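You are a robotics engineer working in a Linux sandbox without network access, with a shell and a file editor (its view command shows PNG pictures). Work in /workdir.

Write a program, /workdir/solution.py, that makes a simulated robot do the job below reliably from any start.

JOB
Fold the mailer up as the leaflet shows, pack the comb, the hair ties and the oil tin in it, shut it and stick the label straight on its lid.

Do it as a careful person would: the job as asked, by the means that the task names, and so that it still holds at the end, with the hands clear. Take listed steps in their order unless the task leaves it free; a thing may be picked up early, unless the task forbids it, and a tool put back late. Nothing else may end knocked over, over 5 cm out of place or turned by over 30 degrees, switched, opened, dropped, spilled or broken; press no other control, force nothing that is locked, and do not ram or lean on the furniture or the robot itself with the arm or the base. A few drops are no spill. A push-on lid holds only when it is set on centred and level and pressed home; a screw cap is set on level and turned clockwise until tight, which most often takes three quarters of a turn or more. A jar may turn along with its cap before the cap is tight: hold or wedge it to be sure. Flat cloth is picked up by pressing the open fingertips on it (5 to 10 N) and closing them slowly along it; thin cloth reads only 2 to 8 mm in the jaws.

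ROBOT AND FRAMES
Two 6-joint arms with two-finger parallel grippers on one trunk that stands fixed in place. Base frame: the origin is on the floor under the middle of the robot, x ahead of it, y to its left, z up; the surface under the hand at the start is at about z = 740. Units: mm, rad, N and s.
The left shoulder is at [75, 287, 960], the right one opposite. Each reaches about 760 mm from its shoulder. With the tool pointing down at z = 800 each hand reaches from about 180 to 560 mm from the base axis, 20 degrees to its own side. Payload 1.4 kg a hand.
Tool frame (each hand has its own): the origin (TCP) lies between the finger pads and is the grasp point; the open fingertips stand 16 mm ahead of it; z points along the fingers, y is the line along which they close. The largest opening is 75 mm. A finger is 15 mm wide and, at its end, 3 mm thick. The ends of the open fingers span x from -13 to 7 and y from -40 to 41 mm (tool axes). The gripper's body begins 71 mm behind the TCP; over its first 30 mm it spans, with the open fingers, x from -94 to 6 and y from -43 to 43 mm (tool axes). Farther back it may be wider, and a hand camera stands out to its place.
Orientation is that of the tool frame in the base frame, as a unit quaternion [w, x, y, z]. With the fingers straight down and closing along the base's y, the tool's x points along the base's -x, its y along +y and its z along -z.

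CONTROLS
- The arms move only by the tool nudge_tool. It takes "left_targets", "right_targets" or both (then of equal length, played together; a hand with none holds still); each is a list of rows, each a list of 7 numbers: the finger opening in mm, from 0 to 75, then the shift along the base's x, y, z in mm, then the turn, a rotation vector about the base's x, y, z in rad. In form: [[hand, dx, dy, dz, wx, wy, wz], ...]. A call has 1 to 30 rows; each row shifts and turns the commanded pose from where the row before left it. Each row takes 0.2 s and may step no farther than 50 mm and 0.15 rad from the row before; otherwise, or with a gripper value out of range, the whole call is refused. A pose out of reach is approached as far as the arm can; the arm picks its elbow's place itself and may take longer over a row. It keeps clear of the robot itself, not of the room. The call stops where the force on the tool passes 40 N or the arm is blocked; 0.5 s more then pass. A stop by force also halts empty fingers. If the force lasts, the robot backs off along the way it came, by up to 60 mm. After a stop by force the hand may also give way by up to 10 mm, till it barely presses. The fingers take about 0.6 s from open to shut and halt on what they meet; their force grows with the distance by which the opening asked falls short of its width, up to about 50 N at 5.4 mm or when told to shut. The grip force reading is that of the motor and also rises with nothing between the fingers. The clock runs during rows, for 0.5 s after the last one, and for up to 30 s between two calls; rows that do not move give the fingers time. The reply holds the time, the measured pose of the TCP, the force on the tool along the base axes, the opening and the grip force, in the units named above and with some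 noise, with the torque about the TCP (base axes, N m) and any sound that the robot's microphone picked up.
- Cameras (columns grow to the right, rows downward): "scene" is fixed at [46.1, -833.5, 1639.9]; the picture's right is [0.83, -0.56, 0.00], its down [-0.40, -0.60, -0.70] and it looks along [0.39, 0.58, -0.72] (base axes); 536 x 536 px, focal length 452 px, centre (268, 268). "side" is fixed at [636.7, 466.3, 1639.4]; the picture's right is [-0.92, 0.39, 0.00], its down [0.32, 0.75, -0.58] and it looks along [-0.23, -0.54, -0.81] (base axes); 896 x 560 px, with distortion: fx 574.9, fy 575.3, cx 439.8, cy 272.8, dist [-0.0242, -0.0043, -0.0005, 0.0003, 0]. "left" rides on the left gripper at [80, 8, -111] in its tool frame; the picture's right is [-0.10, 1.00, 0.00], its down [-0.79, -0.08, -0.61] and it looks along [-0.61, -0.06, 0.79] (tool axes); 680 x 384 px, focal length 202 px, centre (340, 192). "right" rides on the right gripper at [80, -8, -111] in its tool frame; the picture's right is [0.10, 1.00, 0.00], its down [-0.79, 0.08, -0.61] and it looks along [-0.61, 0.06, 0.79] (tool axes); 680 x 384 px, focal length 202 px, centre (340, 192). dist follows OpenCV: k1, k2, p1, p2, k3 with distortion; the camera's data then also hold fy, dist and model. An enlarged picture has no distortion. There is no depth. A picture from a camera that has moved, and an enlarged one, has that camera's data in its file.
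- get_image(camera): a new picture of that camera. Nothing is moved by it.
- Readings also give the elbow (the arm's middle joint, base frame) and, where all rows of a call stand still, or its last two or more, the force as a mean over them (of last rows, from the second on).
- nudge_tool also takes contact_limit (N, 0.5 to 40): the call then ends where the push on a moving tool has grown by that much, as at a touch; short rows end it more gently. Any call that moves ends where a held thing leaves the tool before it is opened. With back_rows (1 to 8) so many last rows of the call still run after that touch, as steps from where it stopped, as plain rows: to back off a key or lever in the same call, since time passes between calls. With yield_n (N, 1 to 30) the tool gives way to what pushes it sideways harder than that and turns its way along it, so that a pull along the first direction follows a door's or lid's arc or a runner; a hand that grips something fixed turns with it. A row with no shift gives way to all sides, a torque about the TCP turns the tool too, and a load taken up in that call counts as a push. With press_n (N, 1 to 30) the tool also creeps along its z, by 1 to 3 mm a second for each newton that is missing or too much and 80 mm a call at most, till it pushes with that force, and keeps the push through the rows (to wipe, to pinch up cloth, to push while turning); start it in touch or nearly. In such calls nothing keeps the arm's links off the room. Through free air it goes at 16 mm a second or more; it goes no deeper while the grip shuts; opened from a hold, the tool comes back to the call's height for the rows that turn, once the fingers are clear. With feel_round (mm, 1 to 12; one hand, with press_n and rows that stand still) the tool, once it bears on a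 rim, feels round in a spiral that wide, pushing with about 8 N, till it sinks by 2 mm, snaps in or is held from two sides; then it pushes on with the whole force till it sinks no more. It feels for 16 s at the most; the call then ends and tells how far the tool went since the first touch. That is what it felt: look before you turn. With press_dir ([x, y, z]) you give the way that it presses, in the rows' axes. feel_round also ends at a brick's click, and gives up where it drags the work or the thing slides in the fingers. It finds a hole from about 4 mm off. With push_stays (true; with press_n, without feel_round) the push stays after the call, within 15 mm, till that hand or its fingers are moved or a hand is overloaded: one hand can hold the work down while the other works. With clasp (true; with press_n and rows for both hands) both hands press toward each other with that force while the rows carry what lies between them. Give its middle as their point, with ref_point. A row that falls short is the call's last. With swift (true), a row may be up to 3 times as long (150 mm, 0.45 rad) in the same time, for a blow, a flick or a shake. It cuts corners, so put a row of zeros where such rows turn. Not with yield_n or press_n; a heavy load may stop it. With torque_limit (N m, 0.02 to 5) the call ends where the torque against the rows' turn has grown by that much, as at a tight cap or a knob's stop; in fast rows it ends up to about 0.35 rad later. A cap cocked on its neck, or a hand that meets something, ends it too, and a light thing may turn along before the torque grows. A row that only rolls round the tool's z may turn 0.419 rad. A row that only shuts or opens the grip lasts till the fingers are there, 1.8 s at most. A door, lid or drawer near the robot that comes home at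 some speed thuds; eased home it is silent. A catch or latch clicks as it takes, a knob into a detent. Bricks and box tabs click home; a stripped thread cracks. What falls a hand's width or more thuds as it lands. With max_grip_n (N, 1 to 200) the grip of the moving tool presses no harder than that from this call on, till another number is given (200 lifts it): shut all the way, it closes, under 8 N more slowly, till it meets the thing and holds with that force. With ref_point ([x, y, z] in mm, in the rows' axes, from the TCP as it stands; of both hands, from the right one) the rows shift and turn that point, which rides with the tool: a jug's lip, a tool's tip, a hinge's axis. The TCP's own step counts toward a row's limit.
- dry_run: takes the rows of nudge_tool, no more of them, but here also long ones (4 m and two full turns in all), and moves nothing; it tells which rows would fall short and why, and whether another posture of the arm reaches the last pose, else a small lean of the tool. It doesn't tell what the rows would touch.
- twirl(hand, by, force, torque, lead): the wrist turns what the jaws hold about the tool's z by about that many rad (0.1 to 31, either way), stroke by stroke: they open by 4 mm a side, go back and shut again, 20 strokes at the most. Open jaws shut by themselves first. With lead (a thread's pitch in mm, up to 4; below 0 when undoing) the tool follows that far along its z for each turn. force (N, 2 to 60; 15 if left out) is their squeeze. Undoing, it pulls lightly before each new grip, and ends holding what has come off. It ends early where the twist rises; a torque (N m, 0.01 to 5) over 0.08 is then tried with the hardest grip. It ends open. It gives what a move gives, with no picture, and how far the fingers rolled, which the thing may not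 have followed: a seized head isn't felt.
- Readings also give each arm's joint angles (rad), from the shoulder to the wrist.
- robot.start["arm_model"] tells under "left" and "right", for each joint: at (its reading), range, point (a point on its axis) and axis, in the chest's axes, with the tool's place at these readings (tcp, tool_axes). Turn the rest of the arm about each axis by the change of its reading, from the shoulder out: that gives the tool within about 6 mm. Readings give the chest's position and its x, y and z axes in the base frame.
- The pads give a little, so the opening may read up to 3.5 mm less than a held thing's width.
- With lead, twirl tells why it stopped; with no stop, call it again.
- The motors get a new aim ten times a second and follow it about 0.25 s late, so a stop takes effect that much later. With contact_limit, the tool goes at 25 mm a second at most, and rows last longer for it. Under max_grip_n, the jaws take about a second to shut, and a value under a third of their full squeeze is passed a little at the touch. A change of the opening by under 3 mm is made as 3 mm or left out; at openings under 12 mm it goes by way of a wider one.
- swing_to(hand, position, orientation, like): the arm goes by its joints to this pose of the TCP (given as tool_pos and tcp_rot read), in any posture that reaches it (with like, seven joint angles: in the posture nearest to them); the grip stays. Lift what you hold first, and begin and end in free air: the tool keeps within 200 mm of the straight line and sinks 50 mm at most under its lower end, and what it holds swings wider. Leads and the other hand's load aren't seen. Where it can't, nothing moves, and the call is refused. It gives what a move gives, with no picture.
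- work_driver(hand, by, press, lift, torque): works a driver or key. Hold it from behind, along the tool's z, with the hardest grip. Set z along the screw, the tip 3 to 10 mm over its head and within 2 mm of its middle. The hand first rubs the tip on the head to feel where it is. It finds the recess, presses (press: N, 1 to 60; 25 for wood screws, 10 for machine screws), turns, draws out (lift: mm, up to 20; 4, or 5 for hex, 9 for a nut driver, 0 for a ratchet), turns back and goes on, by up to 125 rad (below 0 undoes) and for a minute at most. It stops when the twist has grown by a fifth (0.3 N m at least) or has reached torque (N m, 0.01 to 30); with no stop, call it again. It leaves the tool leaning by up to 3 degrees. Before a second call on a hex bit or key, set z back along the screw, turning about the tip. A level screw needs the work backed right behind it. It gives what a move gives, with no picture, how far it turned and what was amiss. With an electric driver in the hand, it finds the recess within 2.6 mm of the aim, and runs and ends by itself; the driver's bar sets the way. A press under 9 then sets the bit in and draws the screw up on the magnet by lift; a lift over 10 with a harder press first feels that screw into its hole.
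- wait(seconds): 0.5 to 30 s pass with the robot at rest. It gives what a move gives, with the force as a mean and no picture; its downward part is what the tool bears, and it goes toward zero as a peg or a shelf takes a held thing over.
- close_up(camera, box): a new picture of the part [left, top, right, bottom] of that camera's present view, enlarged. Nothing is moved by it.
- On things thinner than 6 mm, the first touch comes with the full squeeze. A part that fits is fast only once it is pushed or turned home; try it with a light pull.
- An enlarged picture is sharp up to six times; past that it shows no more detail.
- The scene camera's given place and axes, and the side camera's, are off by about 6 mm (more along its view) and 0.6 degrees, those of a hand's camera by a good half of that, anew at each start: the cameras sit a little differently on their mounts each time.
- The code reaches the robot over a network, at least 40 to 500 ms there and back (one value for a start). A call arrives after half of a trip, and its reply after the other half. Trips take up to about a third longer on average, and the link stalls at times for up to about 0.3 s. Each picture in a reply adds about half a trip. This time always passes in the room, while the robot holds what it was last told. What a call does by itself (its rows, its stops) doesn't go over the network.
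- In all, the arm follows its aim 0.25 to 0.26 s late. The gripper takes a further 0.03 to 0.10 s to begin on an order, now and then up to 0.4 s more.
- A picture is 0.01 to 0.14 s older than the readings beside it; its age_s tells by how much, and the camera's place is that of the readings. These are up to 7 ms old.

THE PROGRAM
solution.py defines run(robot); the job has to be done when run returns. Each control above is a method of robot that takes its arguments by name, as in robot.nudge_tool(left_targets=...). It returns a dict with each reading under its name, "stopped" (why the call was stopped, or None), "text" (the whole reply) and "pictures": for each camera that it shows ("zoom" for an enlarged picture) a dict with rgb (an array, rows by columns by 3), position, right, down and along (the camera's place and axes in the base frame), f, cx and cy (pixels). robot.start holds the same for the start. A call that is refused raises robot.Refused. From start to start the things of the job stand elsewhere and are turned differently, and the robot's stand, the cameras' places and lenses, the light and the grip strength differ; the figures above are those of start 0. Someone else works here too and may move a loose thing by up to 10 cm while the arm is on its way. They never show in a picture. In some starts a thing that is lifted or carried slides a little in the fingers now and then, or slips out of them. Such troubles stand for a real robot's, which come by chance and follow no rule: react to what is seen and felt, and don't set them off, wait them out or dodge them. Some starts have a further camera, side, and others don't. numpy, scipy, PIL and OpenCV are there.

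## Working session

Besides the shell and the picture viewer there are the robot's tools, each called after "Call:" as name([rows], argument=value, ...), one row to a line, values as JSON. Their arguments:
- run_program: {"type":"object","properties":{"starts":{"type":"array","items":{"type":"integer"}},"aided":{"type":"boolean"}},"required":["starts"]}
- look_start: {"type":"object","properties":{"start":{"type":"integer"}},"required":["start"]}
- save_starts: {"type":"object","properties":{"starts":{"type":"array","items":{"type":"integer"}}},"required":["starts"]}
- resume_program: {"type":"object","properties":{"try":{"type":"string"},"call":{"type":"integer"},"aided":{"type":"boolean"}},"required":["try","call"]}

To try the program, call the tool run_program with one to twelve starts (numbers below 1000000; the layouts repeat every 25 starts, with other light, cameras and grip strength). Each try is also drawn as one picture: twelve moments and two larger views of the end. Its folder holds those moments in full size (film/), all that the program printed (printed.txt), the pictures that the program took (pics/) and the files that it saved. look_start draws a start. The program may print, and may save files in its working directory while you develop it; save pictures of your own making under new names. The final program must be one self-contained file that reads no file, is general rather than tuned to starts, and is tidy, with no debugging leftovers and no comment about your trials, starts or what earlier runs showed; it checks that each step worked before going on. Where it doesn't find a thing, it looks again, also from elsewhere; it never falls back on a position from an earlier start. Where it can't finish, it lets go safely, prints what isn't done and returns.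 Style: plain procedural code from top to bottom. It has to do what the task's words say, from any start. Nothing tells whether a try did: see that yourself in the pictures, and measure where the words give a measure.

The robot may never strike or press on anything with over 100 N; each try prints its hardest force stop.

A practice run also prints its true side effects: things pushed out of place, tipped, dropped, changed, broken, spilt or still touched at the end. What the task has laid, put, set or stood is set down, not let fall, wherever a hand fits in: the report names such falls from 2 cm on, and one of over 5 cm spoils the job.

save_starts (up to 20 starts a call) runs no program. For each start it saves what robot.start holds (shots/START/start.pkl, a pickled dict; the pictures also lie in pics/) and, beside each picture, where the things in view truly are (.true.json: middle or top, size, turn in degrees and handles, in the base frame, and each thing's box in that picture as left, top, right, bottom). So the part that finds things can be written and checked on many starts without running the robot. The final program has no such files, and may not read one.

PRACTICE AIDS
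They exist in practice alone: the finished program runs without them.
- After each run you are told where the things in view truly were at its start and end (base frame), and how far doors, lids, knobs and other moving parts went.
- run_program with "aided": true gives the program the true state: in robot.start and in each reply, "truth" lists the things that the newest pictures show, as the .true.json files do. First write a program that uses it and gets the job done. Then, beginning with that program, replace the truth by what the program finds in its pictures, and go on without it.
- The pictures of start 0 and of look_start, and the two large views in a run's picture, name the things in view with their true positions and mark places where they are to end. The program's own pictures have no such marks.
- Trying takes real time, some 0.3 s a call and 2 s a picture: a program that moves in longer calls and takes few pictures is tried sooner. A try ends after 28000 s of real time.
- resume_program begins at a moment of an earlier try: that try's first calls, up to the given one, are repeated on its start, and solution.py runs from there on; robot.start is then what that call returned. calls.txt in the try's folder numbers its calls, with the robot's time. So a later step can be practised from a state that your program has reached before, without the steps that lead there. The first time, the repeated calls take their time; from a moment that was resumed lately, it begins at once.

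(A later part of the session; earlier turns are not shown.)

Call:
run_program(starts=[907,902,909,913,915,916,917,919,920,922,923,932])

```text
start 907: the program ran to its end; ended at 1813 s after 886 calls; force stops 1, the hardest at 40 N; side effects: none; picture: runs/098_start907/film.png
truly, at the start (base frame, mm): mailer middle [293.0, 45.0, 741.0], turned -60.0 degrees; comb middle [662.0, 291.0, 748.0], turned -175.0 degrees; mailer inside top [296.0, 47.0, 743.0], turned -60.0 degrees; hair ties middle [491.0, 330.0, 748.0], turned 46.0 degrees; oil tin middle [620.0, 42.0, 749.0], turned -63.0 degrees; label middle [438.0, -253.0, 815.0], turned -118.0 degrees; mailer left back ear middle [310.0, 196.0, 741.0], turned to 0.0 degrees (shut 90.0, open 0.0); mailer left lid wing middle [394.0, 233.0, 741.0], turned to 0.0 degrees (shut 90.0, open 0.0); mailer left outer wall middle [227.0, 159.0, 741.0], turned to -0.0 degrees (shut 90.0, open 0.0); mailer left wall top middle [209.0, 190.0, 741.0], turned to 0.0 degrees (shut 90.0, open 0.0); mailer left inner wall middle [191.0, 220.0, 741.0], turned to 0.0 degrees (shut 90.0, open 0.0); mailer back wall middle [372.0, 91.0, 741.0], turned to -0.0 degrees (shut 90.0, open 0.0); mailer lid middle [450.0, 137.0, 741.0], turned to -0.0 degrees (shut 90.0, open 0.0); label feeder middle [476.0, -273.0, 777.0], turned -118.0 degrees; mailer tuck flap middle [524.0, 180.0, 741.0], turned to -0.0 degrees (shut 90.0, open 0.0); mailer left front ear middle [154.0, 105.0, 741.0], turned to -0.0 degrees (shut 90.0, open 0.0)
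truly, at the end (base frame, mm): mailer middle [403.0, -31.0, 741.0], turned -56.0 degrees; comb middle [431.0, -8.0, 751.0], turned 124.0 degrees; mailer inside top [406.0, -29.0, 743.0], turned -56.0 degrees; hair ties middle [405.0, -63.0, 751.0], turned -56.0 degrees; oil tin middle [367.0, -5.0, 752.0], turned -105.0 degrees; label middle [411.0, -45.0, 806.0], turned -55.0 degrees; label feeder middle [476.0, -273.0, 777.0], turned -118.0 degrees; mailer right front ear middle [429.0, -128.0, 773.0], turned to 89.5 degrees (shut 90.0, open 0.0); mailer right wall top middle [456.0, -110.0, 806.0], turned to 94.3 degrees (shut 90.0, open 0.0); mailer front wall middle [354.0, -65.0, 774.0], turned to 89.3 degrees (shut 90.0, open 0.0); mailer tuck flap middle [356.0, -63.0, 773.0], turned to 88.4 degrees (shut 90.0, open 0.0); mailer right lid wing middle [451.0, -101.0, 780.0], turned to 94.8 degrees (shut 90.0, open 0.0); mailer right outer wall middle [458.0, -113.0, 774.0], turned to 89.6 degrees (shut 90.0, open 0.0); mailer right inner wall middle [454.0, -107.0, 774.0], turned to 85.0 degrees (shut 90.0, open 0.0); mailer lid middle [403.0, -31.0, 804.0], turned to 91.2 degrees (shut 90.0, open 0.0); mailer left wall top middle [349.0, 48.0, 806.0], turned to 92.0 degrees (shut 90.0, open 0.0)
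truly, parts that move: mailer left back ear turns from 90 (shut) to 0 (open) degrees: 0 at the start, -15.6 to 147.2 on the way, 89.5 at the end; mailer left lid wing turns from 90 (shut) to 0 (open) degrees: 0 at the start, -4.3 to 156.6 on the way, 92.9 at the end; mailer left outer wall turns from 90 (shut) to 0 (open) degrees: -0 at the start, -0 to 90.4 on the way, 89.6 at the end; mailer left wall top turns from 90 (shut) to 0 (open) degrees: 0 at the start, 0 to 99.4 on the way, 92 at the end; mailer left inner wall turns from 90 (shut) to 0 (open) degrees: 0 at the start, 0 to 111.4 on the way, 87.2 at the end; mailer back wall turns from 90 (shut) to 0 (open) degrees: -0 at the start, -0.1 to 143.2 on the way, 91.1 at the end; mailer lid turns from 90 (shut) to 0 (open) degrees: -0 at the start, -5 to 91.3 on the way, 91.2 at the end; mailer tuck flap turns from 90 (shut) to 0 (open) degrees: -0 at the start, -0.9 to 138.5 on the way, 88.4 at the end

start 902: the program ran to its end; ended at 1746 s after 899 calls; force stops 1, the hardest at 40 N; side effects: none; picture: runs/098_start902/film.png
truly, at the start (base frame, mm): mailer middle [301.0, -119.0, 741.0], turned -90.0 degrees; comb middle [474.0, 107.0, 748.0], turned 161.0 degrees; mailer inside top [305.0, -119.0, 743.0], turned -90.0 degrees; hair ties middle [429.0, 211.0, 748.0], turned 128.0 degrees; oil tin middle [624.0, 78.0, 749.0], turned 109.0 degrees; label middle [447.0, -387.0, 815.0], turned -57.0 degrees; mailer right outer wall middle [302.0, -250.0, 741.0], turned to -0.0 degrees (shut 90.0, open 0.0); mailer right back ear middle [392.0, -240.0, 741.0], turned to 0.0 degrees (shut 90.0, open 0.0); mailer right wall top middle [303.0, -286.0, 741.0], turned to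 0.0 degrees (shut 90.0, open 0.0); mailer back wall middle [393.0, -118.0, 741.0], turned to -0.0 degrees (shut 90.0, open 0.0); mailer right inner wall middle [303.0, -321.0, 741.0], turned to 0.0 degrees (shut 90.0, open 0.0); mailer right front ear middle [212.0, -241.0, 741.0], turned to -0.0 degrees (shut 90.0, open 0.0); mailer front wall middle [210.0, -120.0, 741.0], turned to 0.0 degrees (shut 90.0, open 0.0); mailer right lid wing middle [484.0, -229.0, 741.0], turned to 0.0 degrees (shut 90.0, open 0.0); label feeder middle [483.0, -363.0, 777.0], turned -57.0 degrees; mailer lid middle [483.0, -118.0, 741.0], turned to -0.0 degrees (shut 90.0, open 0.0)
truly, at the end (base frame, mm): mailer middle [374.0, -26.0, 741.0], turned -54.0 degrees; comb middle [406.0, -10.0, 751.0], turned 126.0 degrees; mailer inside top [377.0, -24.0, 743.0], turned -54.0 degrees; hair ties middle [380.0, -60.0, 751.0], turned 126.0 degrees; oil tin middle [332.0, 3.0, 752.0], turned 67.0 degrees; label middle [385.0, -44.0, 806.0], turned -54.0 degrees; mailer right front ear middle [403.0, -123.0, 773.0], turned to 89.5 degrees (shut 90.0, open 0.0); label feeder middle [483.0, -363.0, 777.0], turned -57.0 degrees; mailer right wall top middle [430.0, -103.0, 806.0], turned to 93.8 degrees (shut 90.0, open 0.0); mailer front wall middle [326.0, -61.0, 774.0], turned to 89.2 degrees (shut 90.0, open 0.0); mailer tuck flap middle [328.0, -59.0, 773.0], turned to 88.5 degrees (shut 90.0, open 0.0); mailer right lid wing middle [424.0, -95.0, 780.0], turned to 94.8 degrees (shut 90.0, open 0.0); mailer right outer wall middle [432.0, -106.0, 774.0], turned to 89.6 degrees (shut 90.0, open 0.0); mailer right inner wall middle [428.0, -100.0, 774.0], turned to 85.5 degrees (shut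 90.0, open 0.0); mailer left wall top middle [318.0, 51.0, 806.0], turned to 93.0 degrees (shut 90.0, open 0.0); mailer lid middle [374.0, -26.0, 804.0], turned to 91.2 degrees (shut 90.0, open 0.0)
truly, parts that move: mailer right outer wall turns from 90 (shut) to 0 (open) degrees: -0 at the start, -0 to 90.4 on the way, 89.6 at the end; mailer right back ear turns from 90 (shut) to 0 (open) degrees: 0 at the start, -30.3 to 146.9 on the way, 89.5 at the end; mailer right wall top turns from 90 (shut) to 0 (open) degrees: 0 at the start, -0.1 to 99.2 on the way, 93.8 at the end; mailer back wall turns from 90 (shut) to 0 (open) degrees: -0 at the start, -0.1 to 148.6 on the way, 91.1 at the end; mailer right inner wall turns from 90 (shut) to 0 (open) degrees: 0 at the start, -0.1 to 106.4 on the way, 85.5 at the end; mailer right front ear turns from 90 (shut) to 0 (open) degrees: -0 at the start, -32.2 to 153.6 on the way, 89.5 at the end; mailer front wall turns from 90 (shut) to 0 (open) degrees: 0 at the start, 0 to 149.4 on the way, 89.2 at the end; mailer right lid wing turns from 90 (shut) to 0 (open) degrees: 0 at the start, 0 to 159.7 on the way, 94.8 at the end

start 909: the program ran to its end; ended at 1983 s after 998 calls; force stops 1, the hardest at 40 N; side effects: none; picture: runs/098_start909/film.png
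truly, at the start (base frame, mm): mailer middle [404.0, -16.0, 741.0], turned 54.0 degrees; comb middle [534.0, 287.0, 748.0], turned 29.0 degrees; mailer inside top [401.0, -14.0, 743.0], turned 54.0 degrees; hair ties middle [685.0, 111.0, 748.0], turned -109.0 degrees; oil tin middle [349.0, 300.0, 749.0], turned -69.0 degrees; label middle [373.0, -297.0, 815.0], turned -101.0 degrees; mailer left outer wall middle [327.0, -121.0, 741.0], turned to -0.0 degrees (shut 90.0, open 0.0); mailer left wall top middle [305.0, -150.0, 741.0], turned to 0.0 degrees (shut 90.0, open 0.0); mailer right lid wing middle [324.0, 182.0, 741.0], turned to 0.0 degrees (shut 90.0, open 0.0); mailer left inner wall middle [284.0, -179.0, 741.0], turned to 0.0 degrees (shut 90.0, open 0.0); mailer left back ear middle [260.0, -60.0, 741.0], turned to 0.0 degrees (shut 90.0, open 0.0); mailer left front ear middle [405.0, -167.0, 741.0], turned to -0.0 degrees (shut 90.0, open 0.0); mailer right back ear middle [404.0, 135.0, 741.0], turned to 0.0 degrees (shut 90.0, open 0.0); mailer back wall middle [331.0, 39.0, 741.0], turned to -0.0 degrees (shut 90.0, open 0.0); mailer left lid wing middle [192.0, 3.0, 741.0], turned to 0.0 degrees (shut 90.0, open 0.0); mailer front wall middle [478.0, -70.0, 741.0], turned to 0.0 degrees (shut 90.0, open 0.0)
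truly, at the end (base frame, mm): mailer middle [386.0, -37.0, 741.0], turned -56.0 degrees; comb middle [412.0, -9.0, 751.0], turned -56.0 degrees; mailer inside top [389.0, -35.0, 743.0], turned -56.0 degrees; hair ties middle [389.0, -67.0, 751.0], turned -56.0 degrees; oil tin middle [349.0, -8.0, 752.0], turned -137.0 degrees; label middle [393.0, -56.0, 806.0], turned -57.0 degrees; label feeder middle [415.0, -305.0, 777.0], turned -101.0 degrees; mailer right front ear middle [412.0, -134.0, 773.0], turned to 89.5 degrees (shut 90.0, open 0.0); mailer right wall top middle [439.0, -116.0, 806.0], turned to 93.2 degrees (shut 90.0, open 0.0); mailer front wall middle [337.0, -70.0, 774.0], turned to 89.3 degrees (shut 90.0, open 0.0); mailer tuck flap middle [339.0, -68.0, 773.0], turned to 88.4 degrees (shut 90.0, open 0.0); mailer right lid wing middle [435.0, -108.0, 780.0], turned to 92.3 degrees (shut 90.0, open 0.0); mailer right outer wall middle [441.0, -119.0, 774.0], turned to 89.6 degrees (shut 90.0, open 0.0); mailer right inner wall middle [437.0, -113.0, 774.0], turned to 86.2 degrees (shut 90.0, open 0.0); mailer left wall top middle [333.0, 42.0, 806.0], turned to 92.2 degrees (shut 90.0, open 0.0); mailer lid middle [386.0, -37.0, 804.0], turned to 91.2 degrees (shut 90.0, open 0.0)
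truly, parts that move: mailer left outer wall turns from 90 (shut) to 0 (open) degrees: -0 at the start, -0 to 90.4 on the way, 89.6 at the end; mailer left wall top turns from 90 (shut) to 0 (open) degrees: 0 at the start, 0 to 99.4 on the way, 92.2 at the end; mailer right lid wing turns from 90 (shut) to 0 (open) degrees: 0 at the start, 0 to 157.3 on the way, 92.3 at the end; mailer left inner wall turns from 90 (shut) to 0 (open) degrees: 0 at the start, 0 to 105.2 on the way, 87.1 at the end; mailer left back ear turns from 90 (shut) to 0 (open) degrees: 0 at the start, -26.4 to 146.8 on the way, 89.5 at the end; mailer left front ear turns from 90 (shut) to 0 (open) degrees: -0 at the start, -28.3 to 152 on the way, 89.5 at the end; mailer right back ear turns from 90 (shut) to 0 (open) degrees: 0 at the start, -26.4 to 146.3 on the way, 89.5 at the end; mailer back wall turns from 90 (shut) to 0 (open) degrees: -0 at the start, -0.3 to 147 on the way, 91.1 at the end

start 913: the program ran to its end; ended at 1427 s after 898 calls; force stops 1, the hardest at 40 N; side effects: none; picture: runs/098_start913/film.png
truly, at the start (base frame, mm): mailer middle [308.0, 137.0, 741.0], turned -122.0 degrees; comb middle [667.0, 275.0, 748.0], turned -27.0 degrees; mailer inside top [311.0, 135.0, 743.0], turned -122.0 degrees; hair ties middle [625.0, 391.0, 748.0], turned 176.0 degrees; oil tin middle [351.0, 429.0, 749.0], turned -60.0 degrees; label middle [506.0, -213.0, 815.0], turned -126.0 degrees; mailer right outer wall middle [237.0, 26.0, 741.0], turned to -0.0 degrees (shut 90.0, open 0.0); mailer left front ear middle [297.0, 288.0, 741.0], turned to -0.0 degrees (shut 90.0, open 0.0); mailer right wall top middle [218.0, -4.0, 741.0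], turned to 0.0 degrees (shut 90.0, open 0.0); mailer right back ear middle [319.0, -14.0, 741.0], turned to 0.0 degrees (shut 90.0, open 0.0); mailer right inner wall middle [199.0, -34.0, 741.0], turned to 0.0 degrees (shut 90.0, open 0.0); mailer left outer wall middle [378.0, 247.0, 741.0], turned to -0.0 degrees (shut 90.0, open 0.0); mailer front wall middle [231.0, 186.0, 741.0], turned to 0.0 degrees (shut 90.0, open 0.0); mailer left wall top middle [397.0, 278.0, 741.0], turned to 0.0 degrees (shut 90.0, open 0.0); mailer right front ear middle [166.0, 83.0, 741.0], turned to -0.0 degrees (shut 90.0, open 0.0); mailer left inner wall middle [416.0, 307.0, 741.0], turned to 0.0 degrees (shut 90.0, open 0.0)
truly, at the end (base frame, mm): mailer middle [380.0, -36.0, 741.0], turned -56.0 degrees; comb middle [409.0, -16.0, 751.0], turned -57.0 degrees; mailer inside top [383.0, -34.0, 743.0], turned -56.0 degrees; hair ties middle [383.0, -67.0, 751.0], turned 124.0 degrees; oil tin middle [342.0, -7.0, 752.0], turned -150.0 degrees; label middle [388.0, -54.0, 806.0], turned -57.0 degrees; mailer right front ear middle [406.0, -133.0, 773.0], turned to 89.5 degrees (shut 90.0, open 0.0); mailer right wall top middle [433.0, -115.0, 806.0], turned to 93.4 degrees (shut 90.0, open 0.0); mailer front wall middle [331.0, -69.0, 774.0], turned to 89.3 degrees (shut 90.0, open 0.0); mailer tuck flap middle [333.0, -67.0, 773.0], turned to 88.4 degrees (shut 90.0, open 0.0); mailer right outer wall middle [435.0, -118.0, 774.0], turned to 89.6 degrees (shut 90.0, open 0.0); mailer right lid wing middle [428.0, -106.0, 780.0], turned to 93.9 degrees (shut 90.0, open 0.0); mailer right inner wall middle [431.0, -112.0, 774.0], turned to 86.0 degrees (shut 90.0, open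 0.0); mailer left wall top middle [327.0, 43.0, 806.0], turned to 92.0 degrees (shut 90.0, open 0.0); mailer lid middle [380.0, -36.0, 804.0], turned to 91.2 degrees (shut 90.0, open 0.0); mailer left back ear middle [353.0, 61.0, 772.0], turned to 89.5 degrees (shut 90.0, open 0.0)
truly, parts that move: mailer right outer wall turns from 90 (shut) to 0 (open) degrees: -0 at the start, -0.1 to 90.4 on the way, 89.6 at the end; mailer left front ear turns from 90 (shut) to 0 (open) degrees: -0 at the start, -28.6 to 152.1 on the way, 89.5 at the end; mailer right wall top turns from 90 (shut) to 0 (open) degrees: 0 at the start, 0 to 98 on the way, 93.4 at the end; mailer right back ear turns from 90 (shut) to 0 (open) degrees: 0 at the start, -20.8 to 145.7 on the way, 89.5 at the end; mailer right inner wall turns from 90 (shut) to 0 (open) degrees: 0 at the start, -0.1 to 111.8 on the way, 86 at the end; mailer left outer wall turns from 90 (shut) to 0 (open) degrees: -0 at the start, -0 to 90.4 on the way, 89.6 at the end; mailer front wall turns from 90 (shut) to 0 (open) degrees: 0 at the start, 0 to 148.6 on the way, 89.3 at the end; mailer left wall top turns from 90 (shut) to 0 (open) degrees: 0 at the start, -0.1 to 99.2 on the way, 92 at the end

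start 915: the program ran to its end; ended at 1434 s after 904 calls; force stops 1, the hardest at 40 N; side effects: none; picture: runs/098_start915/film.png
truly, at the start (base frame, mm): mailer middle [361.0, -56.0, 741.0], turned -88.0 degrees; comb middle [603.0, 293.0, 748.0], turned -20.0 degrees; mailer inside top [365.0, -56.0, 743.0], turned -88.0 degrees; hair ties middle [307.0, 278.0, 748.0], turned 171.0 degrees; oil tin middle [532.0, 446.0, 749.0], turned 32.0 degrees; label middle [603.0, -332.0, 815.0], turned -82.0 degrees; mailer front wall middle [270.0, -59.0, 741.0], turned to 0.0 degrees (shut 90.0, open 0.0); mailer left front ear middle [268.0, 62.0, 741.0], turned to -0.0 degrees (shut 90.0, open 0.0); mailer right front ear middle [275.0, -180.0, 741.0], turned to -0.0 degrees (shut 90.0, open 0.0); mailer left outer wall middle [358.0, 75.0, 741.0], turned to -0.0 degrees (shut 90.0, open 0.0); mailer right outer wall middle [365.0, -187.0, 741.0], turned to -0.0 degrees (shut 90.0, open 0.0); mailer left wall top middle [356.0, 111.0, 741.0], turned to 0.0 degrees (shut 90.0, open 0.0); mailer back wall middle [453.0, -54.0, 741.0], turned to -0.0 degrees (shut 90.0, open 0.0); mailer right wall top middle [366.0, -223.0, 741.0], turned to 0.0 degrees (shut 90.0, open 0.0); mailer left inner wall middle [355.0, 146.0, 741.0], turned to 0.0 degrees (shut 90.0, open 0.0); mailer left back ear middle [448.0, 68.0, 741.0], turned to 0.0 degrees (shut 90.0, open 0.0)
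truly, at the end (base frame, mm): mailer middle [378.0, -36.0, 741.0], turned -56.0 degrees; comb middle [409.0, -17.0, 751.0], turned -57.0 degrees; mailer inside top [381.0, -34.0, 743.0], turned -56.0 degrees; hair ties middle [382.0, -69.0, 751.0], turned 124.0 degrees; oil tin middle [338.0, -5.0, 752.0], turned -54.0 degrees; label middle [387.0, -55.0, 806.0], turned -57.0 degrees; mailer right front ear middle [403.0, -134.0, 773.0], turned to 89.5 degrees (shut 90.0, open 0.0); mailer right wall top middle [430.0, -116.0, 806.0], turned to 94.5 degrees (shut 90.0, open 0.0); mailer front wall middle [328.0, -69.0, 774.0], turned to 89.3 degrees (shut 90.0, open 0.0); mailer tuck flap middle [331.0, -68.0, 773.0], turned to 88.4 degrees (shut 90.0, open 0.0); mailer right outer wall middle [432.0, -118.0, 774.0], turned to 89.6 degrees (shut 90.0, open 0.0); mailer right lid wing middle [426.0, -107.0, 780.0], turned to 93.5 degrees (shut 90.0, open 0.0); mailer right inner wall middle [428.0, -113.0, 774.0], turned to 84.8 degrees (shut 90.0, open 0.0); mailer lid middle [378.0, -36.0, 804.0], turned to 91.3 degrees (shut 90.0, open 0.0); mailer left wall top middle [325.0, 43.0, 806.0], turned to 91.7 degrees (shut 90.0, open 0.0); mailer left back ear middle [352.0, 60.0, 772.0], turned to 89.5 degrees (shut 90.0, open 0.0)
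truly, parts that move: mailer front wall turns from 90 (shut) to 0 (open) degrees: 0 at the start, 0 to 148.9 on the way, 89.3 at the end; mailer left front ear turns from 90 (shut) to 0 (open) degrees: -0 at the start, -30 to 151.6 on the way, 89.5 at the end; mailer right front ear turns from 90 (shut) to 0 (open) degrees: -0 at the start, -30 to 150.3 on the way, 89.5 at the end; mailer left outer wall turns from 90 (shut) to 0 (open) degrees: -0 at the start, -0 to 90.4 on the way, 89.6 at the end; mailer right outer wall turns from 90 (shut) to 0 (open) degrees: -0 at the start, -0 to 90.4 on the way, 89.6 at the end; mailer left wall top turns from 90 (shut) to 0 (open) degrees: 0 at the start, -0.1 to 99.8 on the way, 91.7 at the end; mailer back wall turns from 90 (shut) to 0 (open) degrees: -0 at the start, -0.3 to 148 on the way, 91 at the end; mailer right wall top turns from 90 (shut) to 0 (open) degrees: 0 at the start, 0 to 99.6 on the way, 94.5 at the end

start 916: the program ran to its end; ended at 1345 s after 821 calls; force stops 0; side effects: none; picture: runs/098_start916/film.png
truly, at the start (base frame, mm): mailer middle [338.0, -103.0, 741.0], turned -83.0 degrees; comb middle [498.0, 144.0, 748.0], turned -156.0 degrees; mailer inside top [342.0, -102.0, 743.0], turned -83.0 degrees; hair ties middle [356.0, 193.0, 748.0], turned 5.0 degrees; oil tin middle [628.0, 67.0, 749.0], turned 13.0 degrees; label middle [379.0, -437.0, 815.0], turned -67.0 degrees; mailer right outer wall middle [354.0, -233.0, 741.0], turned to -0.0 degrees (shut 90.0, open 0.0); mailer right wall top middle [359.0, -268.0, 741.0], turned to 0.0 degrees (shut 90.0, open 0.0); mailer right front ear middle [264.0, -234.0, 741.0], turned to -0.0 degrees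 (shut 90.0, open 0.0); mailer right inner wall middle [363.0, -303.0, 741.0], turned to 0.0 degrees (shut 90.0, open 0.0); mailer right back ear middle [443.0, -211.0, 741.0], turned to 0.0 degrees (shut 90.0, open 0.0); mailer front wall middle [247.0, -114.0, 741.0], turned to 0.0 degrees (shut 90.0, open 0.0); mailer back wall middle [429.0, -91.0, 741.0], turned to -0.0 degrees (shut 90.0, open 0.0); label feeder middle [419.0, -420.0, 777.0], turned -67.0 degrees; mailer right lid wing middle [532.0, -190.0, 741.0], turned to 0.0 degrees (shut 90.0, open 0.0); mailer lid middle [518.0, -80.0, 741.0], turned to -0.0 degrees (shut 90.0, open 0.0)
truly, at the end (base frame, mm): mailer middle [390.0, -48.0, 741.0], turned -57.0 degrees; comb middle [422.0, -29.0, 751.0], turned 122.0 degrees; mailer inside top [394.0, -45.0, 743.0], turned -57.0 degrees; hair ties middle [395.0, -84.0, 751.0], turned -57.0 degrees; oil tin middle [355.0, -22.0, 752.0], turned -33.0 degrees; label middle [400.0, -68.0, 806.0], turned -56.0 degrees; label feeder middle [419.0, -421.0, 777.0], turned -67.0 degrees; mailer right front ear middle [414.0, -145.0, 773.0], turned to 89.5 degrees (shut 90.0, open 0.0); mailer right wall top middle [442.0, -127.0, 806.0], turned to 94.6 degrees (shut 90.0, open 0.0); mailer front wall middle [341.0, -80.0, 774.0], turned to 89.3 degrees (shut 90.0, open 0.0); mailer tuck flap middle [343.0, -78.0, 773.0], turned to 88.4 degrees (shut 90.0, open 0.0); mailer right outer wall middle [444.0, -130.0, 774.0], turned to 89.6 degrees (shut 90.0, open 0.0); mailer right lid wing middle [437.0, -118.0, 780.0], turned to 95.4 degrees (shut 90.0, open 0.0); mailer right inner wall middle [440.0, -124.0, 774.0], turned to 84.7 degrees (shut 90.0, open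 0.0); mailer lid middle [391.0, -47.0, 804.0], turned to 91.2 degrees (shut 90.0, open 0.0); mailer left wall top middle [339.0, 32.0, 806.0], turned to 91.0 degrees (shut 90.0, open 0.0)
truly, parts that move: mailer right outer wall turns from 90 (shut) to 0 (open) degrees: -0 at the start, -0 to 90.4 on the way, 89.6 at the end; mailer right wall top turns from 90 (shut) to 0 (open) degrees: 0 at the start, -0.5 to 99.6 on the way, 94.6 at the end; mailer right front ear turns from 90 (shut) to 0 (open) degrees: -0 at the start, -28.5 to 150.8 on the way, 89.5 at the end; mailer right inner wall turns from 90 (shut) to 0 (open) degrees: 0 at the start, 0 to 105.3 on the way, 84.7 at the end; mailer right back ear turns from 90 (shut) to 0 (open) degrees: 0 at the start, -27.8 to 146.8 on the way, 89.5 at the end; mailer front wall turns from 90 (shut) to 0 (open) degrees: 0 at the start, 0 to 148.6 on the way, 89.3 at the end; mailer back wall turns from 90 (shut) to 0 (open) degrees: -0 at the start, -0.1 to 148 on the way, 91.1 at the end; mailer right lid wing turns from 90 (shut) to 0 (open) degrees: 0 at the start, 0 to 160.3 on the way, 95.4 at the end

start 917: the program ran to its end; ended at 1726 s after 927 calls; force stops 1, the hardest at 40 N; side effects: none; picture: runs/098_start917/film.png
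truly, at the start (base frame, mm): mailer middle [250.0, -3.0, 741.0], turned -86.0 degrees; comb middle [478.0, 421.0, 748.0], turned 42.0 degrees; mailer inside top [254.0, -3.0, 743.0], turned -86.0 degrees; hair ties middle [452.0, 268.0, 748.0], turned -3.0 degrees; oil tin middle [627.0, 221.0, 749.0], turned -142.0 degrees; label middle [502.0, -308.0, 815.0], turned -88.0 degrees; mailer right outer wall middle [259.0, -134.0, 741.0], turned to -0.0 degrees (shut 90.0, open 0.0); mailer back wall middle [341.0, 3.0, 741.0], turned to -0.0 degrees (shut 90.0, open 0.0); mailer right back ear middle [348.0, -118.0, 741.0], turned to 0.0 degrees (shut 90.0, open 0.0); mailer right wall top middle [261.0, -169.0, 741.0], turned to 0.0 degrees (shut 90.0, open 0.0); mailer front wall middle [159.0, -9.0, 741.0], turned to 0.0 degrees (shut 90.0, open 0.0); mailer right front ear middle [168.0, -130.0, 741.0], turned to -0.0 degrees (shut 90.0, open 0.0); mailer right inner wall middle [264.0, -205.0, 741.0], turned to 0.0 degrees (shut 90.0, open 0.0); mailer left wall top middle [239.0, 164.0, 741.0], turned to 0.0 degrees (shut 90.0, open 0.0); mailer left inner wall middle [236.0, 199.0, 741.0], turned to 0.0 degrees (shut 90.0, open 0.0); mailer left outer wall middle [241.0, 128.0, 741.0], turned to -0.0 degrees (shut 90.0, open 0.0)
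truly, at the end (base frame, mm): mailer middle [398.0, -30.0, 741.0], turned -56.0 degrees; comb middle [430.0, -12.0, 751.0], turned -56.0 degrees; mailer inside top [402.0, -28.0, 743.0], turned -56.0 degrees; hair ties middle [401.0, -63.0, 751.0], turned -56.0 degrees; oil tin middle [361.0, -5.0, 752.0], turned 154.0 degrees; label middle [406.0, -47.0, 806.0], turned -56.0 degrees; mailer right front ear middle [424.0, -127.0, 773.0], turned to 89.5 degrees (shut 90.0, open 0.0); mailer right wall top middle [452.0, -109.0, 806.0], turned to 93.1 degrees (shut 90.0, open 0.0); mailer front wall middle [349.0, -63.0, 774.0], turned to 89.2 degrees (shut 90.0, open 0.0); mailer tuck flap middle [352.0, -62.0, 773.0], turned to 88.5 degrees (shut 90.0, open 0.0); mailer right lid wing middle [447.0, -100.0, 780.0], turned to 93.6 degrees (shut 90.0, open 0.0); mailer right outer wall middle [454.0, -112.0, 774.0], turned to 89.6 degrees (shut 90.0, open 0.0); mailer right inner wall middle [450.0, -106.0, 774.0], turned to 86.3 degrees (shut 90.0, open 0.0); label feeder middle [545.0, -306.0, 777.0], turned -88.0 degrees; mailer left wall top middle [345.0, 49.0, 806.0], turned to 91.9 degrees (shut 90.0, open 0.0); mailer left back ear middle [371.0, 67.0, 772.0], turned to 89.5 degrees (shut 90.0, open 0.0)
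truly, parts that move: mailer right outer wall turns from 90 (shut) to 0 (open) degrees: -0 at the start, -0.1 to 90.4 on the way, 89.6 at the end; mailer back wall turns from 90 (shut) to 0 (open) degrees: -0 at the start, -0.1 to 147.8 on the way, 91.2 at the end; mailer right back ear turns from 90 (shut) to 0 (open) degrees: 0 at the start, -27.8 to 147.4 on the way, 89.5 at the end; mailer right wall top turns from 90 (shut) to 0 (open) degrees: 0 at the start, 0 to 99.6 on the way, 93.1 at the end; mailer front wall turns from 90 (shut) to 0 (open) degrees: 0 at the start, 0 to 148.6 on the way, 89.2 at the end; mailer right front ear turns from 90 (shut) to 0 (open) degrees: -0 at the start, -28.4 to 150.4 on the way, 89.5 at the end; mailer right inner wall turns from 90 (shut) to 0 (open) degrees: 0 at the start, 0 to 109.9 on the way, 86.3 at the end; mailer left wall top turns from 90 (shut) to 0 (open) degrees: 0 at the start, 0 to 99.7 on the way, 91.9 at the end

start 919: the program ran to its end; ended at 1447 s after 870 calls; force stops 0; side effects: none; picture: runs/098_start919/film.png
truly, at the start (base frame, mm): mailer middle [327.0, -105.0, 741.0], turned -90.0 degrees; comb middle [544.0, 324.0, 748.0], turned -63.0 degrees; mailer inside top [331.0, -105.0, 743.0], turned -90.0 degrees; hair ties middle [359.0, 296.0, 748.0], turned 179.0 degrees; oil tin middle [495.0, 170.0, 749.0], turned -13.0 degrees; label middle [491.0, -329.0, 815.0], turned -103.0 degrees; mailer front wall middle [236.0, -106.0, 741.0], turned to 0.0 degrees (shut 90.0, open 0.0); mailer back wall middle [419.0, -105.0, 741.0], turned to -0.0 degrees (shut 90.0, open 0.0); mailer right outer wall middle [328.0, -236.0, 741.0], turned to -0.0 degrees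 (shut 90.0, open 0.0); mailer right front ear middle [238.0, -227.0, 741.0], turned to -0.0 degrees (shut 90.0, open 0.0); mailer left outer wall middle [327.0, 26.0, 741.0], turned to -0.0 degrees (shut 90.0, open 0.0); mailer right wall top middle [328.0, -272.0, 741.0], turned to 0.0 degrees (shut 90.0, open 0.0); mailer right back ear middle [418.0, -226.0, 741.0], turned to 0.0 degrees (shut 90.0, open 0.0); mailer left front ear middle [237.0, 15.0, 741.0], turned to -0.0 degrees (shut 90.0, open 0.0); mailer left back ear middle [417.0, 16.0, 741.0], turned to 0.0 degrees (shut 90.0, open 0.0); mailer right inner wall middle [328.0, -307.0, 741.0], turned to 0.0 degrees (shut 90.0, open 0.0)
truly, at the end (base frame, mm): mailer middle [388.0, -34.0, 741.0], turned -56.0 degrees; comb middle [417.0, -12.0, 751.0], turned -56.0 degrees; mailer inside top [391.0, -32.0, 743.0], turned -56.0 degrees; hair ties middle [393.0, -72.0, 751.0], turned 125.0 degrees; oil tin middle [352.0, -10.0, 752.0], turned -67.0 degrees; label middle [398.0, -52.0, 806.0], turned -56.0 degrees; mailer right front ear middle [414.0, -132.0, 773.0], turned to 89.5 degrees (shut 90.0, open 0.0); mailer right wall top middle [442.0, -113.0, 806.0], turned to 93.8 degrees (shut 90.0, open 0.0); mailer front wall middle [339.0, -68.0, 774.0], turned to 89.3 degrees (shut 90.0, open 0.0); mailer tuck flap middle [341.0, -66.0, 773.0], turned to 88.4 degrees (shut 90.0, open 0.0); mailer right outer wall middle [443.0, -116.0, 774.0], turned to 89.6 degrees (shut 90.0, open 0.0); mailer right lid wing middle [436.0, -103.0, 780.0], turned to 96.7 degrees (shut 90.0, open 0.0); mailer right inner wall middle [439.0, -110.0, 774.0], turned to 85.5 degrees (shut 90.0, open 0.0); label feeder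 middle [533.0, -339.0, 777.0], turned -103.0 degrees; mailer left wall top middle [334.0, 44.0, 806.0], turned to 92.1 degrees (shut 90.0, open 0.0); mailer left back ear middle [361.0, 62.0, 772.0], turned to 89.5 degrees (shut 90.0, open 0.0)
truly, parts that move: mailer front wall turns from 90 (shut) to 0 (open) degrees: 0 at the start, 0 to 148.6 on the way, 89.3 at the end; mailer back wall turns from 90 (shut) to 0 (open) degrees: -0 at the start, -0.1 to 146.8 on the way, 91.1 at the end; mailer right outer wall turns from 90 (shut) to 0 (open) degrees: -0 at the start, -0 to 90.4 on the way, 89.6 at the end; mailer right front ear turns from 90 (shut) to 0 (open) degrees: -0 at the start, -28.3 to 153.4 on the way, 89.5 at the end; mailer left outer wall turns from 90 (shut) to 0 (open) degrees: -0 at the start, -0 to 90.4 on the way, 89.6 at the end; mailer right wall top turns from 90 (shut) to 0 (open) degrees: 0 at the start, -0.3 to 99.2 on the way, 93.8 at the end; mailer right back ear turns from 90 (shut) to 0 (open) degrees: 0 at the start, -25.6 to 149.1 on the way, 89.5 at the end; mailer left front ear turns from 90 (shut) to 0 (open) degrees: -0 at the start, -28.3 to 156.3 on the way, 89.5 at the end

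start 920: the program ran to its end; ended at 1441 s after 883 calls; force stops 1, the hardest at 40 N; side effects: none; picture: runs/098_start920/film.png
truly, at the start (base frame, mm): mailer middle [285.0, -35.0, 741.0], turned -71.0 degrees; comb middle [654.0, 158.0, 748.0], turned 17.0 degrees; mailer inside top [288.0, -34.0, 743.0], turned -71.0 degrees; hair ties middle [397.0, 272.0, 748.0], turned -109.0 degrees; oil tin middle [494.0, 217.0, 749.0], turned 150.0 degrees; label middle [554.0, -376.0, 815.0], turned -77.0 degrees; mailer left back ear middle [329.0, 109.0, 741.0], turned to 0.0 degrees (shut 90.0, open 0.0); mailer left lid wing middle [419.0, 130.0, 741.0], turned to 0.0 degrees (shut 90.0, open 0.0); mailer front wall middle [199.0, -66.0, 741.0], turned to 0.0 degrees (shut 90.0, open 0.0); mailer left inner wall middle [217.0, 155.0, 741.0], turned to 0.0 degrees (shut 90.0, open 0.0); mailer left wall top middle [229.0, 122.0, 741.0], turned to 0.0 degrees (shut 90.0, open 0.0); mailer right outer wall middle [328.0, -159.0, 741.0], turned to -0.0 degrees (shut 90.0, open 0.0); mailer left outer wall middle [241.0, 88.0, 741.0], turned to -0.0 degrees (shut 90.0, open 0.0); mailer right front ear middle [240.0, -180.0, 741.0], turned to -0.0 degrees (shut 90.0, open 0.0); mailer back wall middle [371.0, -5.0, 741.0], turned to -0.0 degrees (shut 90.0, open 0.0); mailer right wall top middle [340.0, -193.0, 741.0], turned to 0.0 degrees (shut 90.0, open 0.0)
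truly, at the end (base frame, mm): mailer middle [395.0, -26.0, 741.0], turned -55.0 degrees; comb middle [423.0, -3.0, 751.0], turned -55.0 degrees; mailer inside top [398.0, -24.0, 743.0], turned -55.0 degrees; hair ties middle [400.0, -59.0, 751.0], turned 125.0 degrees; oil tin middle [357.0, 0.0, 752.0], turned 94.0 degrees; label middle [404.0, -40.0, 806.0], turned -55.0 degrees; mailer right front ear middle [423.0, -123.0, 773.0], turned to 89.5 degrees (shut 90.0, open 0.0); mailer right wall top middle [450.0, -104.0, 806.0], turned to 93.2 degrees (shut 90.0, open 0.0); mailer front wall middle [346.0, -61.0, 774.0], turned to 89.2 degrees (shut 90.0, open 0.0); mailer tuck flap middle [349.0, -59.0, 773.0], turned to 88.5 degrees (shut 90.0, open 0.0); mailer right lid wing middle [445.0, -96.0, 780.0], turned to 92.9 degrees (shut 90.0, open 0.0); mailer right outer wall middle [452.0, -107.0, 774.0], turned to 89.6 degrees (shut 90.0, open 0.0); mailer right inner wall middle [448.0, -101.0, 774.0], turned to 86.2 degrees (shut 90.0, open 0.0); mailer left wall top middle [340.0, 51.0, 807.0], turned to 82.9 degrees (shut 90.0, open 0.0); mailer left back ear middle [366.0, 70.0, 772.0], turned to 89.5 degrees (shut 90.0, open 0.0); mailer lid middle [395.0, -26.0, 804.0], turned to 91.2 degrees (shut 90.0, open 0.0)
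truly, parts that move: mailer left back ear turns from 90 (shut) to 0 (open) degrees: 0 at the start, -26.7 to 146.3 on the way, 89.5 at the end; mailer left lid wing turns from 90 (shut) to 0 (open) degrees: 0 at the start, -3.9 to 159.7 on the way, 94.5 at the end; mailer front wall turns from 90 (shut) to 0 (open) degrees: 0 at the start, 0 to 148.8 on the way, 89.2 at the end; mailer left inner wall turns from 90 (shut) to 0 (open) degrees: 0 at the start, 0 to 105.2 on the way, 96.4 at the end; mailer left wall top turns from 90 (shut) to 0 (open) degrees: 0 at the start, 0 to 99 on the way, 82.9 at the end; mailer right outer wall turns from 90 (shut) to 0 (open) degrees: -0 at the start, -0 to 90.4 on the way, 89.6 at the end; mailer left outer wall turns from 90 (shut) to 0 (open) degrees: -0 at the start, -0 to 90.4 on the way, 89.6 at the end; mailer right front ear turns from 90 (shut) to 0 (open) degrees: -0 at the start, -29.4 to 151.7 on the way, 89.5 at the end

start 922: the program ran to its end; ended at 1447 s after 851 calls; force stops 1, the hardest at 40 N; side effects: none; picture: runs/098_start922/film.png
truly, at the start (base frame, mm): mailer middle [313.0, -4.0, 741.0], turned -68.0 degrees; comb middle [619.0, 320.0, 748.0], turned 14.0 degrees; mailer inside top [317.0, -2.0, 743.0], turned -68.0 degrees; hair ties middle [435.0, 397.0, 748.0], turned 43.0 degrees; oil tin middle [360.0, 240.0, 749.0], turned -49.0 degrees; label middle [412.0, -304.0, 815.0], turned -96.0 degrees; mailer front wall middle [228.0, -37.0, 741.0], turned to 0.0 degrees (shut 90.0, open 0.0); mailer left inner wall middle [239.0, 184.0, 741.0], turned to 0.0 degrees (shut 90.0, open 0.0); mailer left wall top middle [252.0, 152.0, 741.0], turned to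 0.0 degrees (shut 90.0, open 0.0); mailer left back ear middle [352.0, 142.0, 741.0], turned to 0.0 degrees (shut 90.0, open 0.0); mailer left front ear middle [185.0, 76.0, 741.0], turned to -0.0 degrees (shut 90.0, open 0.0); mailer left outer wall middle [265.0, 118.0, 741.0], turned to -0.0 degrees (shut 90.0, open 0.0); mailer right front ear middle [274.0, -149.0, 741.0], turned to -0.0 degrees (shut 90.0, open 0.0); mailer back wall middle [399.0, 30.0, 741.0], turned to -0.0 degrees (shut 90.0, open 0.0); mailer right outer wall middle [362.0, -125.0, 741.0], turned to -0.0 degrees (shut 90.0, open 0.0); mailer left lid wing middle [442.0, 167.0, 741.0], turned to 0.0 degrees (shut 90.0, open 0.0)
truly, at the end (base frame, mm): mailer middle [378.0, -47.0, 741.0], turned -58.0 degrees; comb middle [408.0, -24.0, 751.0], turned -58.0 degrees; mailer inside top [382.0, -45.0, 743.0], turned -58.0 degrees; hair ties middle [378.0, -82.0, 751.0], turned -59.0 degrees; oil tin middle [338.0, -13.0, 752.0], turned -113.0 degrees; label middle [385.0, -62.0, 806.0], turned -60.0 degrees; label feeder middle [454.0, -308.0, 777.0], turned -96.0 degrees; mailer right front ear middle [401.0, -145.0, 773.0], turned to 89.5 degrees (shut 90.0, open 0.0); mailer right wall top middle [429.0, -127.0, 806.0], turned to 94.6 degrees (shut 90.0, open 0.0); mailer front wall middle [328.0, -78.0, 774.0], turned to 89.3 degrees (shut 90.0, open 0.0); mailer tuck flap middle [330.0, -77.0, 773.0], turned to 88.4 degrees (shut 90.0, open 0.0); mailer right lid wing middle [424.0, -119.0, 780.0], turned to 94.2 degrees (shut 90.0, open 0.0); mailer right outer wall middle [431.0, -130.0, 774.0], turned to 89.6 degrees (shut 90.0, open 0.0); mailer right inner wall middle [427.0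, -124.0, 774.0], turned to 84.8 degrees (shut 90.0, open 0.0); mailer lid middle [378.0, -47.0, 804.0], turned to 91.2 degrees (shut 90.0, open 0.0); mailer left wall top middle [328.0, 34.0, 806.0], turned to 92.1 degrees (shut 90.0, open 0.0)
truly, parts that move: mailer front wall turns from 90 (shut) to 0 (open) degrees: 0 at the start, 0 to 150 on the way, 89.3 at the end; mailer left inner wall turns from 90 (shut) to 0 (open) degrees: 0 at the start, 0 to 105.2 on the way, 87.2 at the end; mailer left wall top turns from 90 (shut) to 0 (open) degrees: 0 at the start, 0 to 99 on the way, 92.1 at the end; mailer left back ear turns from 90 (shut) to 0 (open) degrees: 0 at the start, -28.1 to 143.1 on the way, 89.5 at the end; mailer left front ear turns from 90 (shut) to 0 (open) degrees: -0 at the start, -34.8 to 156.7 on the way, 89.5 at the end; mailer left outer wall turns from 90 (shut) to 0 (open) degrees: -0 at the start, -0 to 90.4 on the way, 89.6 at the end; mailer right front ear turns from 90 (shut) to 0 (open) degrees: -0 at the start, -34.8 to 151.2 on the way, 89.5 at the end; mailer back wall turns from 90 (shut) to 0 (open) degrees: -0 at the start, -0.3 to 148.2 on the way, 91.1 at the end

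start 923: the program ran to its end; ended at 1726 s after 868 calls; force stops 0; side effects: none; picture: runs/098_start923/film.png
truly, at the start (base frame, mm): mailer middle [361.0, 25.0, 741.0], turned -91.0 degrees; comb middle [789.0, 334.0, 748.0], turned -163.0 degrees; mailer inside top [365.0, 25.0, 743.0], turned -91.0 degrees; hair ties middle [533.0, 404.0, 748.0], turned -148.0 degrees; oil tin middle [710.0, 162.0, 749.0], turned 39.0 degrees; label middle [629.0, -254.0, 815.0], turned -55.0 degrees; mailer left wall top middle [365.0, 192.0, 741.0], turned to 0.0 degrees (shut 90.0, open 0.0); mailer left inner wall middle [366.0, 227.0, 741.0], turned to 0.0 degrees (shut 90.0, open 0.0); mailer right outer wall middle [358.0, -106.0, 741.0], turned to -0.0 degrees (shut 90.0, open 0.0); mailer left outer wall middle [364.0, 156.0, 741.0], turned to -0.0 degrees (shut 90.0, open 0.0); mailer right front ear middle [268.0, -94.0, 741.0], turned to -0.0 degrees (shut 90.0, open 0.0); mailer right wall top middle [358.0, -142.0, 741.0], turned to 0.0 degrees (shut 90.0, open 0.0); mailer left front ear middle [274.0, 148.0, 741.0], turned to -0.0 degrees (shut 90.0, open 0.0); mailer right inner wall middle [357.0, -177.0, 741.0], turned to 0.0 degrees (shut 90.0, open 0.0); mailer left back ear middle [454.0, 144.0, 741.0], turned to 0.0 degrees (shut 90.0, open 0.0); mailer front wall middle [270.0, 27.0, 741.0], turned to -0.0 degrees (shut 90.0, open 0.0)
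truly, at the end (base frame, mm): mailer middle [395.0, -27.0, 741.0], turned -56.0 degrees; comb middle [426.0, -6.0, 751.0], turned 124.0 degrees; mailer inside top [399.0, -25.0, 743.0], turned -56.0 degrees; hair ties middle [400.0, -58.0, 751.0], turned 125.0 degrees; oil tin middle [356.0, 2.0, 752.0], turned -18.0 degrees; label middle [405.0, -44.0, 806.0], turned -57.0 degrees; mailer right front ear middle [422.0, -125.0, 773.0], turned to 89.5 degrees (shut 90.0, open 0.0); mailer right wall top middle [449.0, -106.0, 806.0], turned to 93.1 degrees (shut 90.0, open 0.0); mailer front wall middle [346.0, -61.0, 774.0], turned to 89.2 degrees (shut 90.0, open 0.0); mailer tuck flap middle [349.0, -59.0, 773.0], turned to 88.5 degrees (shut 90.0, open 0.0); mailer right lid wing middle [445.0, -98.0, 780.0], turned to 91.8 degrees (shut 90.0, open 0.0); mailer right outer wall middle [451.0, -109.0, 774.0], turned to 89.6 degrees (shut 90.0, open 0.0); mailer right inner wall middle [447.0, -103.0, 774.0], turned to 86.2 degrees (shut 90.0, open 0.0); mailer left wall top middle [342.0, 51.0, 806.0], turned to 91.6 degrees (shut 90.0, open 0.0); mailer left back ear middle [368.0, 69.0, 772.0], turned to 89.5 degrees (shut 90.0, open 0.0); mailer lid middle [396.0, -27.0, 804.0], turned to 91.2 degrees (shut 90.0, open 0.0)
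truly, parts that move: mailer left wall top turns from 90 (shut) to 0 (open) degrees: 0 at the start, -0.1 to 99.3 on the way, 91.6 at the end; mailer left inner wall turns from 90 (shut) to 0 (open) degrees: 0 at the start, 0 to 111.1 on the way, 87.8 at the end; mailer right outer wall turns from 90 (shut) to 0 (open) degrees: -0 at the start, -0.1 to 90.4 on the way, 89.6 at the end; mailer left outer wall turns from 90 (shut) to 0 (open) degrees: -0 at the start, -0 to 90.4 on the way, 89.6 at the end; mailer right front ear turns from 90 (shut) to 0 (open) degrees: -0 at the start, -30 to 151.1 on the way, 89.5 at the end; mailer right wall top turns from 90 (shut) to 0 (open) degrees: 0 at the start, 0 to 99.7 on the way, 93.1 at the end; mailer left front ear turns from 90 (shut) to 0 (open) degrees: -0 at the start, -30 to 151.4 on the way, 89.5 at the end; mailer right inner wall turns from 90 (shut) to 0 (open) degrees: 0 at the start, -0.5 to 110.6 on the way, 86.2 at the end

start 932: the program ran to its end; ended at 1394 s after 867 calls; force stops 0; side effects: none; picture: runs/098_start932/film.png
truly, at the start (base frame, mm): mailer middle [293.0, 45.0, 741.0], turned -60.0 degrees; comb middle [662.0, 291.0, 748.0], turned -175.0 degrees; mailer inside top [296.0, 47.0, 743.0], turned -60.0 degrees; hair ties middle [491.0, 330.0, 748.0], turned 46.0 degrees; oil tin middle [620.0, 42.0, 749.0], turned -63.0 degrees; label middle [438.0, -253.0, 815.0], turned -118.0 degrees; label feeder middle [476.0, -273.0, 777.0], turned -118.0 degrees; leaflet middle [720.0, -423.0, 873.0], turned -89.0 degrees; mailer right inner wall middle [394.0, -129.0, 741.0], turned to 0.0 degrees (shut 90.0, open 0.0); mailer left lid wing middle [394.0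, 233.0, 741.0], turned to 0.0 degrees (shut 90.0, open 0.0); mailer left inner wall middle [191.0, 220.0, 741.0], turned to 0.0 degrees (shut 90.0, open 0.0); mailer left back ear middle [310.0, 196.0, 741.0], turned to 0.0 degrees (shut 90.0, open 0.0); mailer right wall top middle [377.0, -99.0, 741.0], turned to 0.0 degrees (shut 90.0, open 0.0); mailer right front ear middle [276.0, -105.0, 741.0], turned to -0.0 degrees (shut 90.0, open 0.0); mailer left wall top middle [209.0, 190.0, 741.0], turned to 0.0 degrees (shut 90.0, open 0.0)
truly, at the end (base frame, mm): mailer middle [395.0, -25.0, 741.0], turned -55.0 degrees; comb middle [415.0, 9.0, 751.0], turned 124.0 degrees; mailer inside top [398.0, -23.0, 743.0], turned -55.0 degrees; hair ties middle [397.0, -59.0, 751.0], turned -55.0 degrees; oil tin middle [351.0, 9.0, 752.0], turned -110.0 degrees; label middle [402.0, -42.0, 806.0], turned -55.0 degrees; label feeder middle [470.0, -257.0, 777.0], turned -121.0 degrees; mailer right wall top middle [449.0, -103.0, 806.0], turned to 93.8 degrees (shut 90.0, open 0.0); mailer front wall middle [346.0, -59.0, 774.0], turned to 89.2 degrees (shut 90.0, open 0.0); mailer tuck flap middle [348.0, -57.0, 773.0], turned to 88.5 degrees (shut 90.0, open 0.0); mailer right outer wall middle [451.0, -106.0, 774.0], turned to 89.6 degrees (shut 90.0, open 0.0); mailer right lid wing middle [444.0, -94.0, 780.0], turned to 95.0 degrees (shut 90.0, open 0.0); mailer right inner wall middle [447.0, -100.0, 774.0], turned to 85.6 degrees (shut 90.0, open 0.0); mailer left wall top middle [340.0, 53.0, 806.0], turned to 92.1 degrees (shut 90.0, open 0.0); mailer left back ear middle [367.0, 71.0, 772.0], turned to 89.5 degrees (shut 90.0, open 0.0); mailer lid middle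 [395.0, -25.0, 804.0], turned to 91.2 degrees (shut 90.0, open 0.0)
truly, parts that move: mailer right inner wall turns from 90 (shut) to 0 (open) degrees: 0 at the start, 0 to 110.7 on the way, 85.6 at the end; mailer left lid wing turns from 90 (shut) to 0 (open) degrees: 0 at the start, -1.2 to 157.1 on the way, 92.8 at the end; mailer left inner wall turns from 90 (shut) to 0 (open) degrees: 0 at the start, 0 to 104.9 on the way, 87.3 at the end; mailer left back ear turns from 90 (shut) to 0 (open) degrees: 0 at the start, -27.8 to 146.3 on the way, 89.5 at the end; mailer right wall top turns from 90 (shut) to 0 (open) degrees: 0 at the start, -0.4 to 99.1 on the way, 93.8 at the end; mailer right front ear turns from 90 (shut) to 0 (open) degrees: -0 at the start, -29.8 to 149.7 on the way, 89.5 at the end; mailer left wall top turns from 90 (shut) to 0 (open) degrees: 0 at the start, 0 to 99.5 on the way, 92.1 at the end; mailer left outer wall turns from 90 (shut) to 0 (open) degrees: -0 at the start, -0 to 90.4 on the way, 89.6 at the end
```

```bash
cd /workdir; cmp solution.py old/final_098.py && echo "solution.py is the tested file"; for d in runs/098*; do [ -s $d/printed.txt ] && echo "$d: $(cat $d/printed.txt)"; done; grep -c "#" solution.py; grep -n "#" solution.py | cut -c1-140 | head -20; python3 - <<'EOF'
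from PIL import Image
import glob
fs=sorted(glob.glob('runs/098*/film.png'))
W=Image.new('RGB',(1600,675))
for i,f in enumerate(fs):
    W.paste(Image.open(f).convert('RGB').crop((640,620,1280,980)).resize((400,225)),((i%4)*400,(i//4)*225))
W.save('/tmp/ends.png')
EOF
```

```text
solution.py is the tested file
60
22:# --------------------------------------------------------------------------------------------------------------------
23:# Geometry and the arm model
24:# --------------------------------------------------------------------------------------------------------------------
76:# The tool pointing straight down.
79:# The six of the seven joint readings that move.
149:# --------------------------------------------------------------------------------------------------------------------
150:# The shape of the mailer
151:# --------------------------------------------------------------------------------------------------------------------
200:# The blank, as a tree of flat panels.
268:# --------------------------------------------------------------------------------------------------------------------
269:# Moving the arms
270:# --------------------------------------------------------------------------------------------------------------------
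272:# The hands, and the side of the mailer (the sign of x) on which each works.
277:# The table's height.
280:# The fingertips, in the tool frame.
283:# For each joint: how far it sags, its backlash, and its stiffness in N mm per rad.
288:# The state of each arm, and all that has been seen and heard so far.
605:# The robot's own stand, as a block.
785:# The base frame, raised to the table.
809:# Where the hands wait.
```

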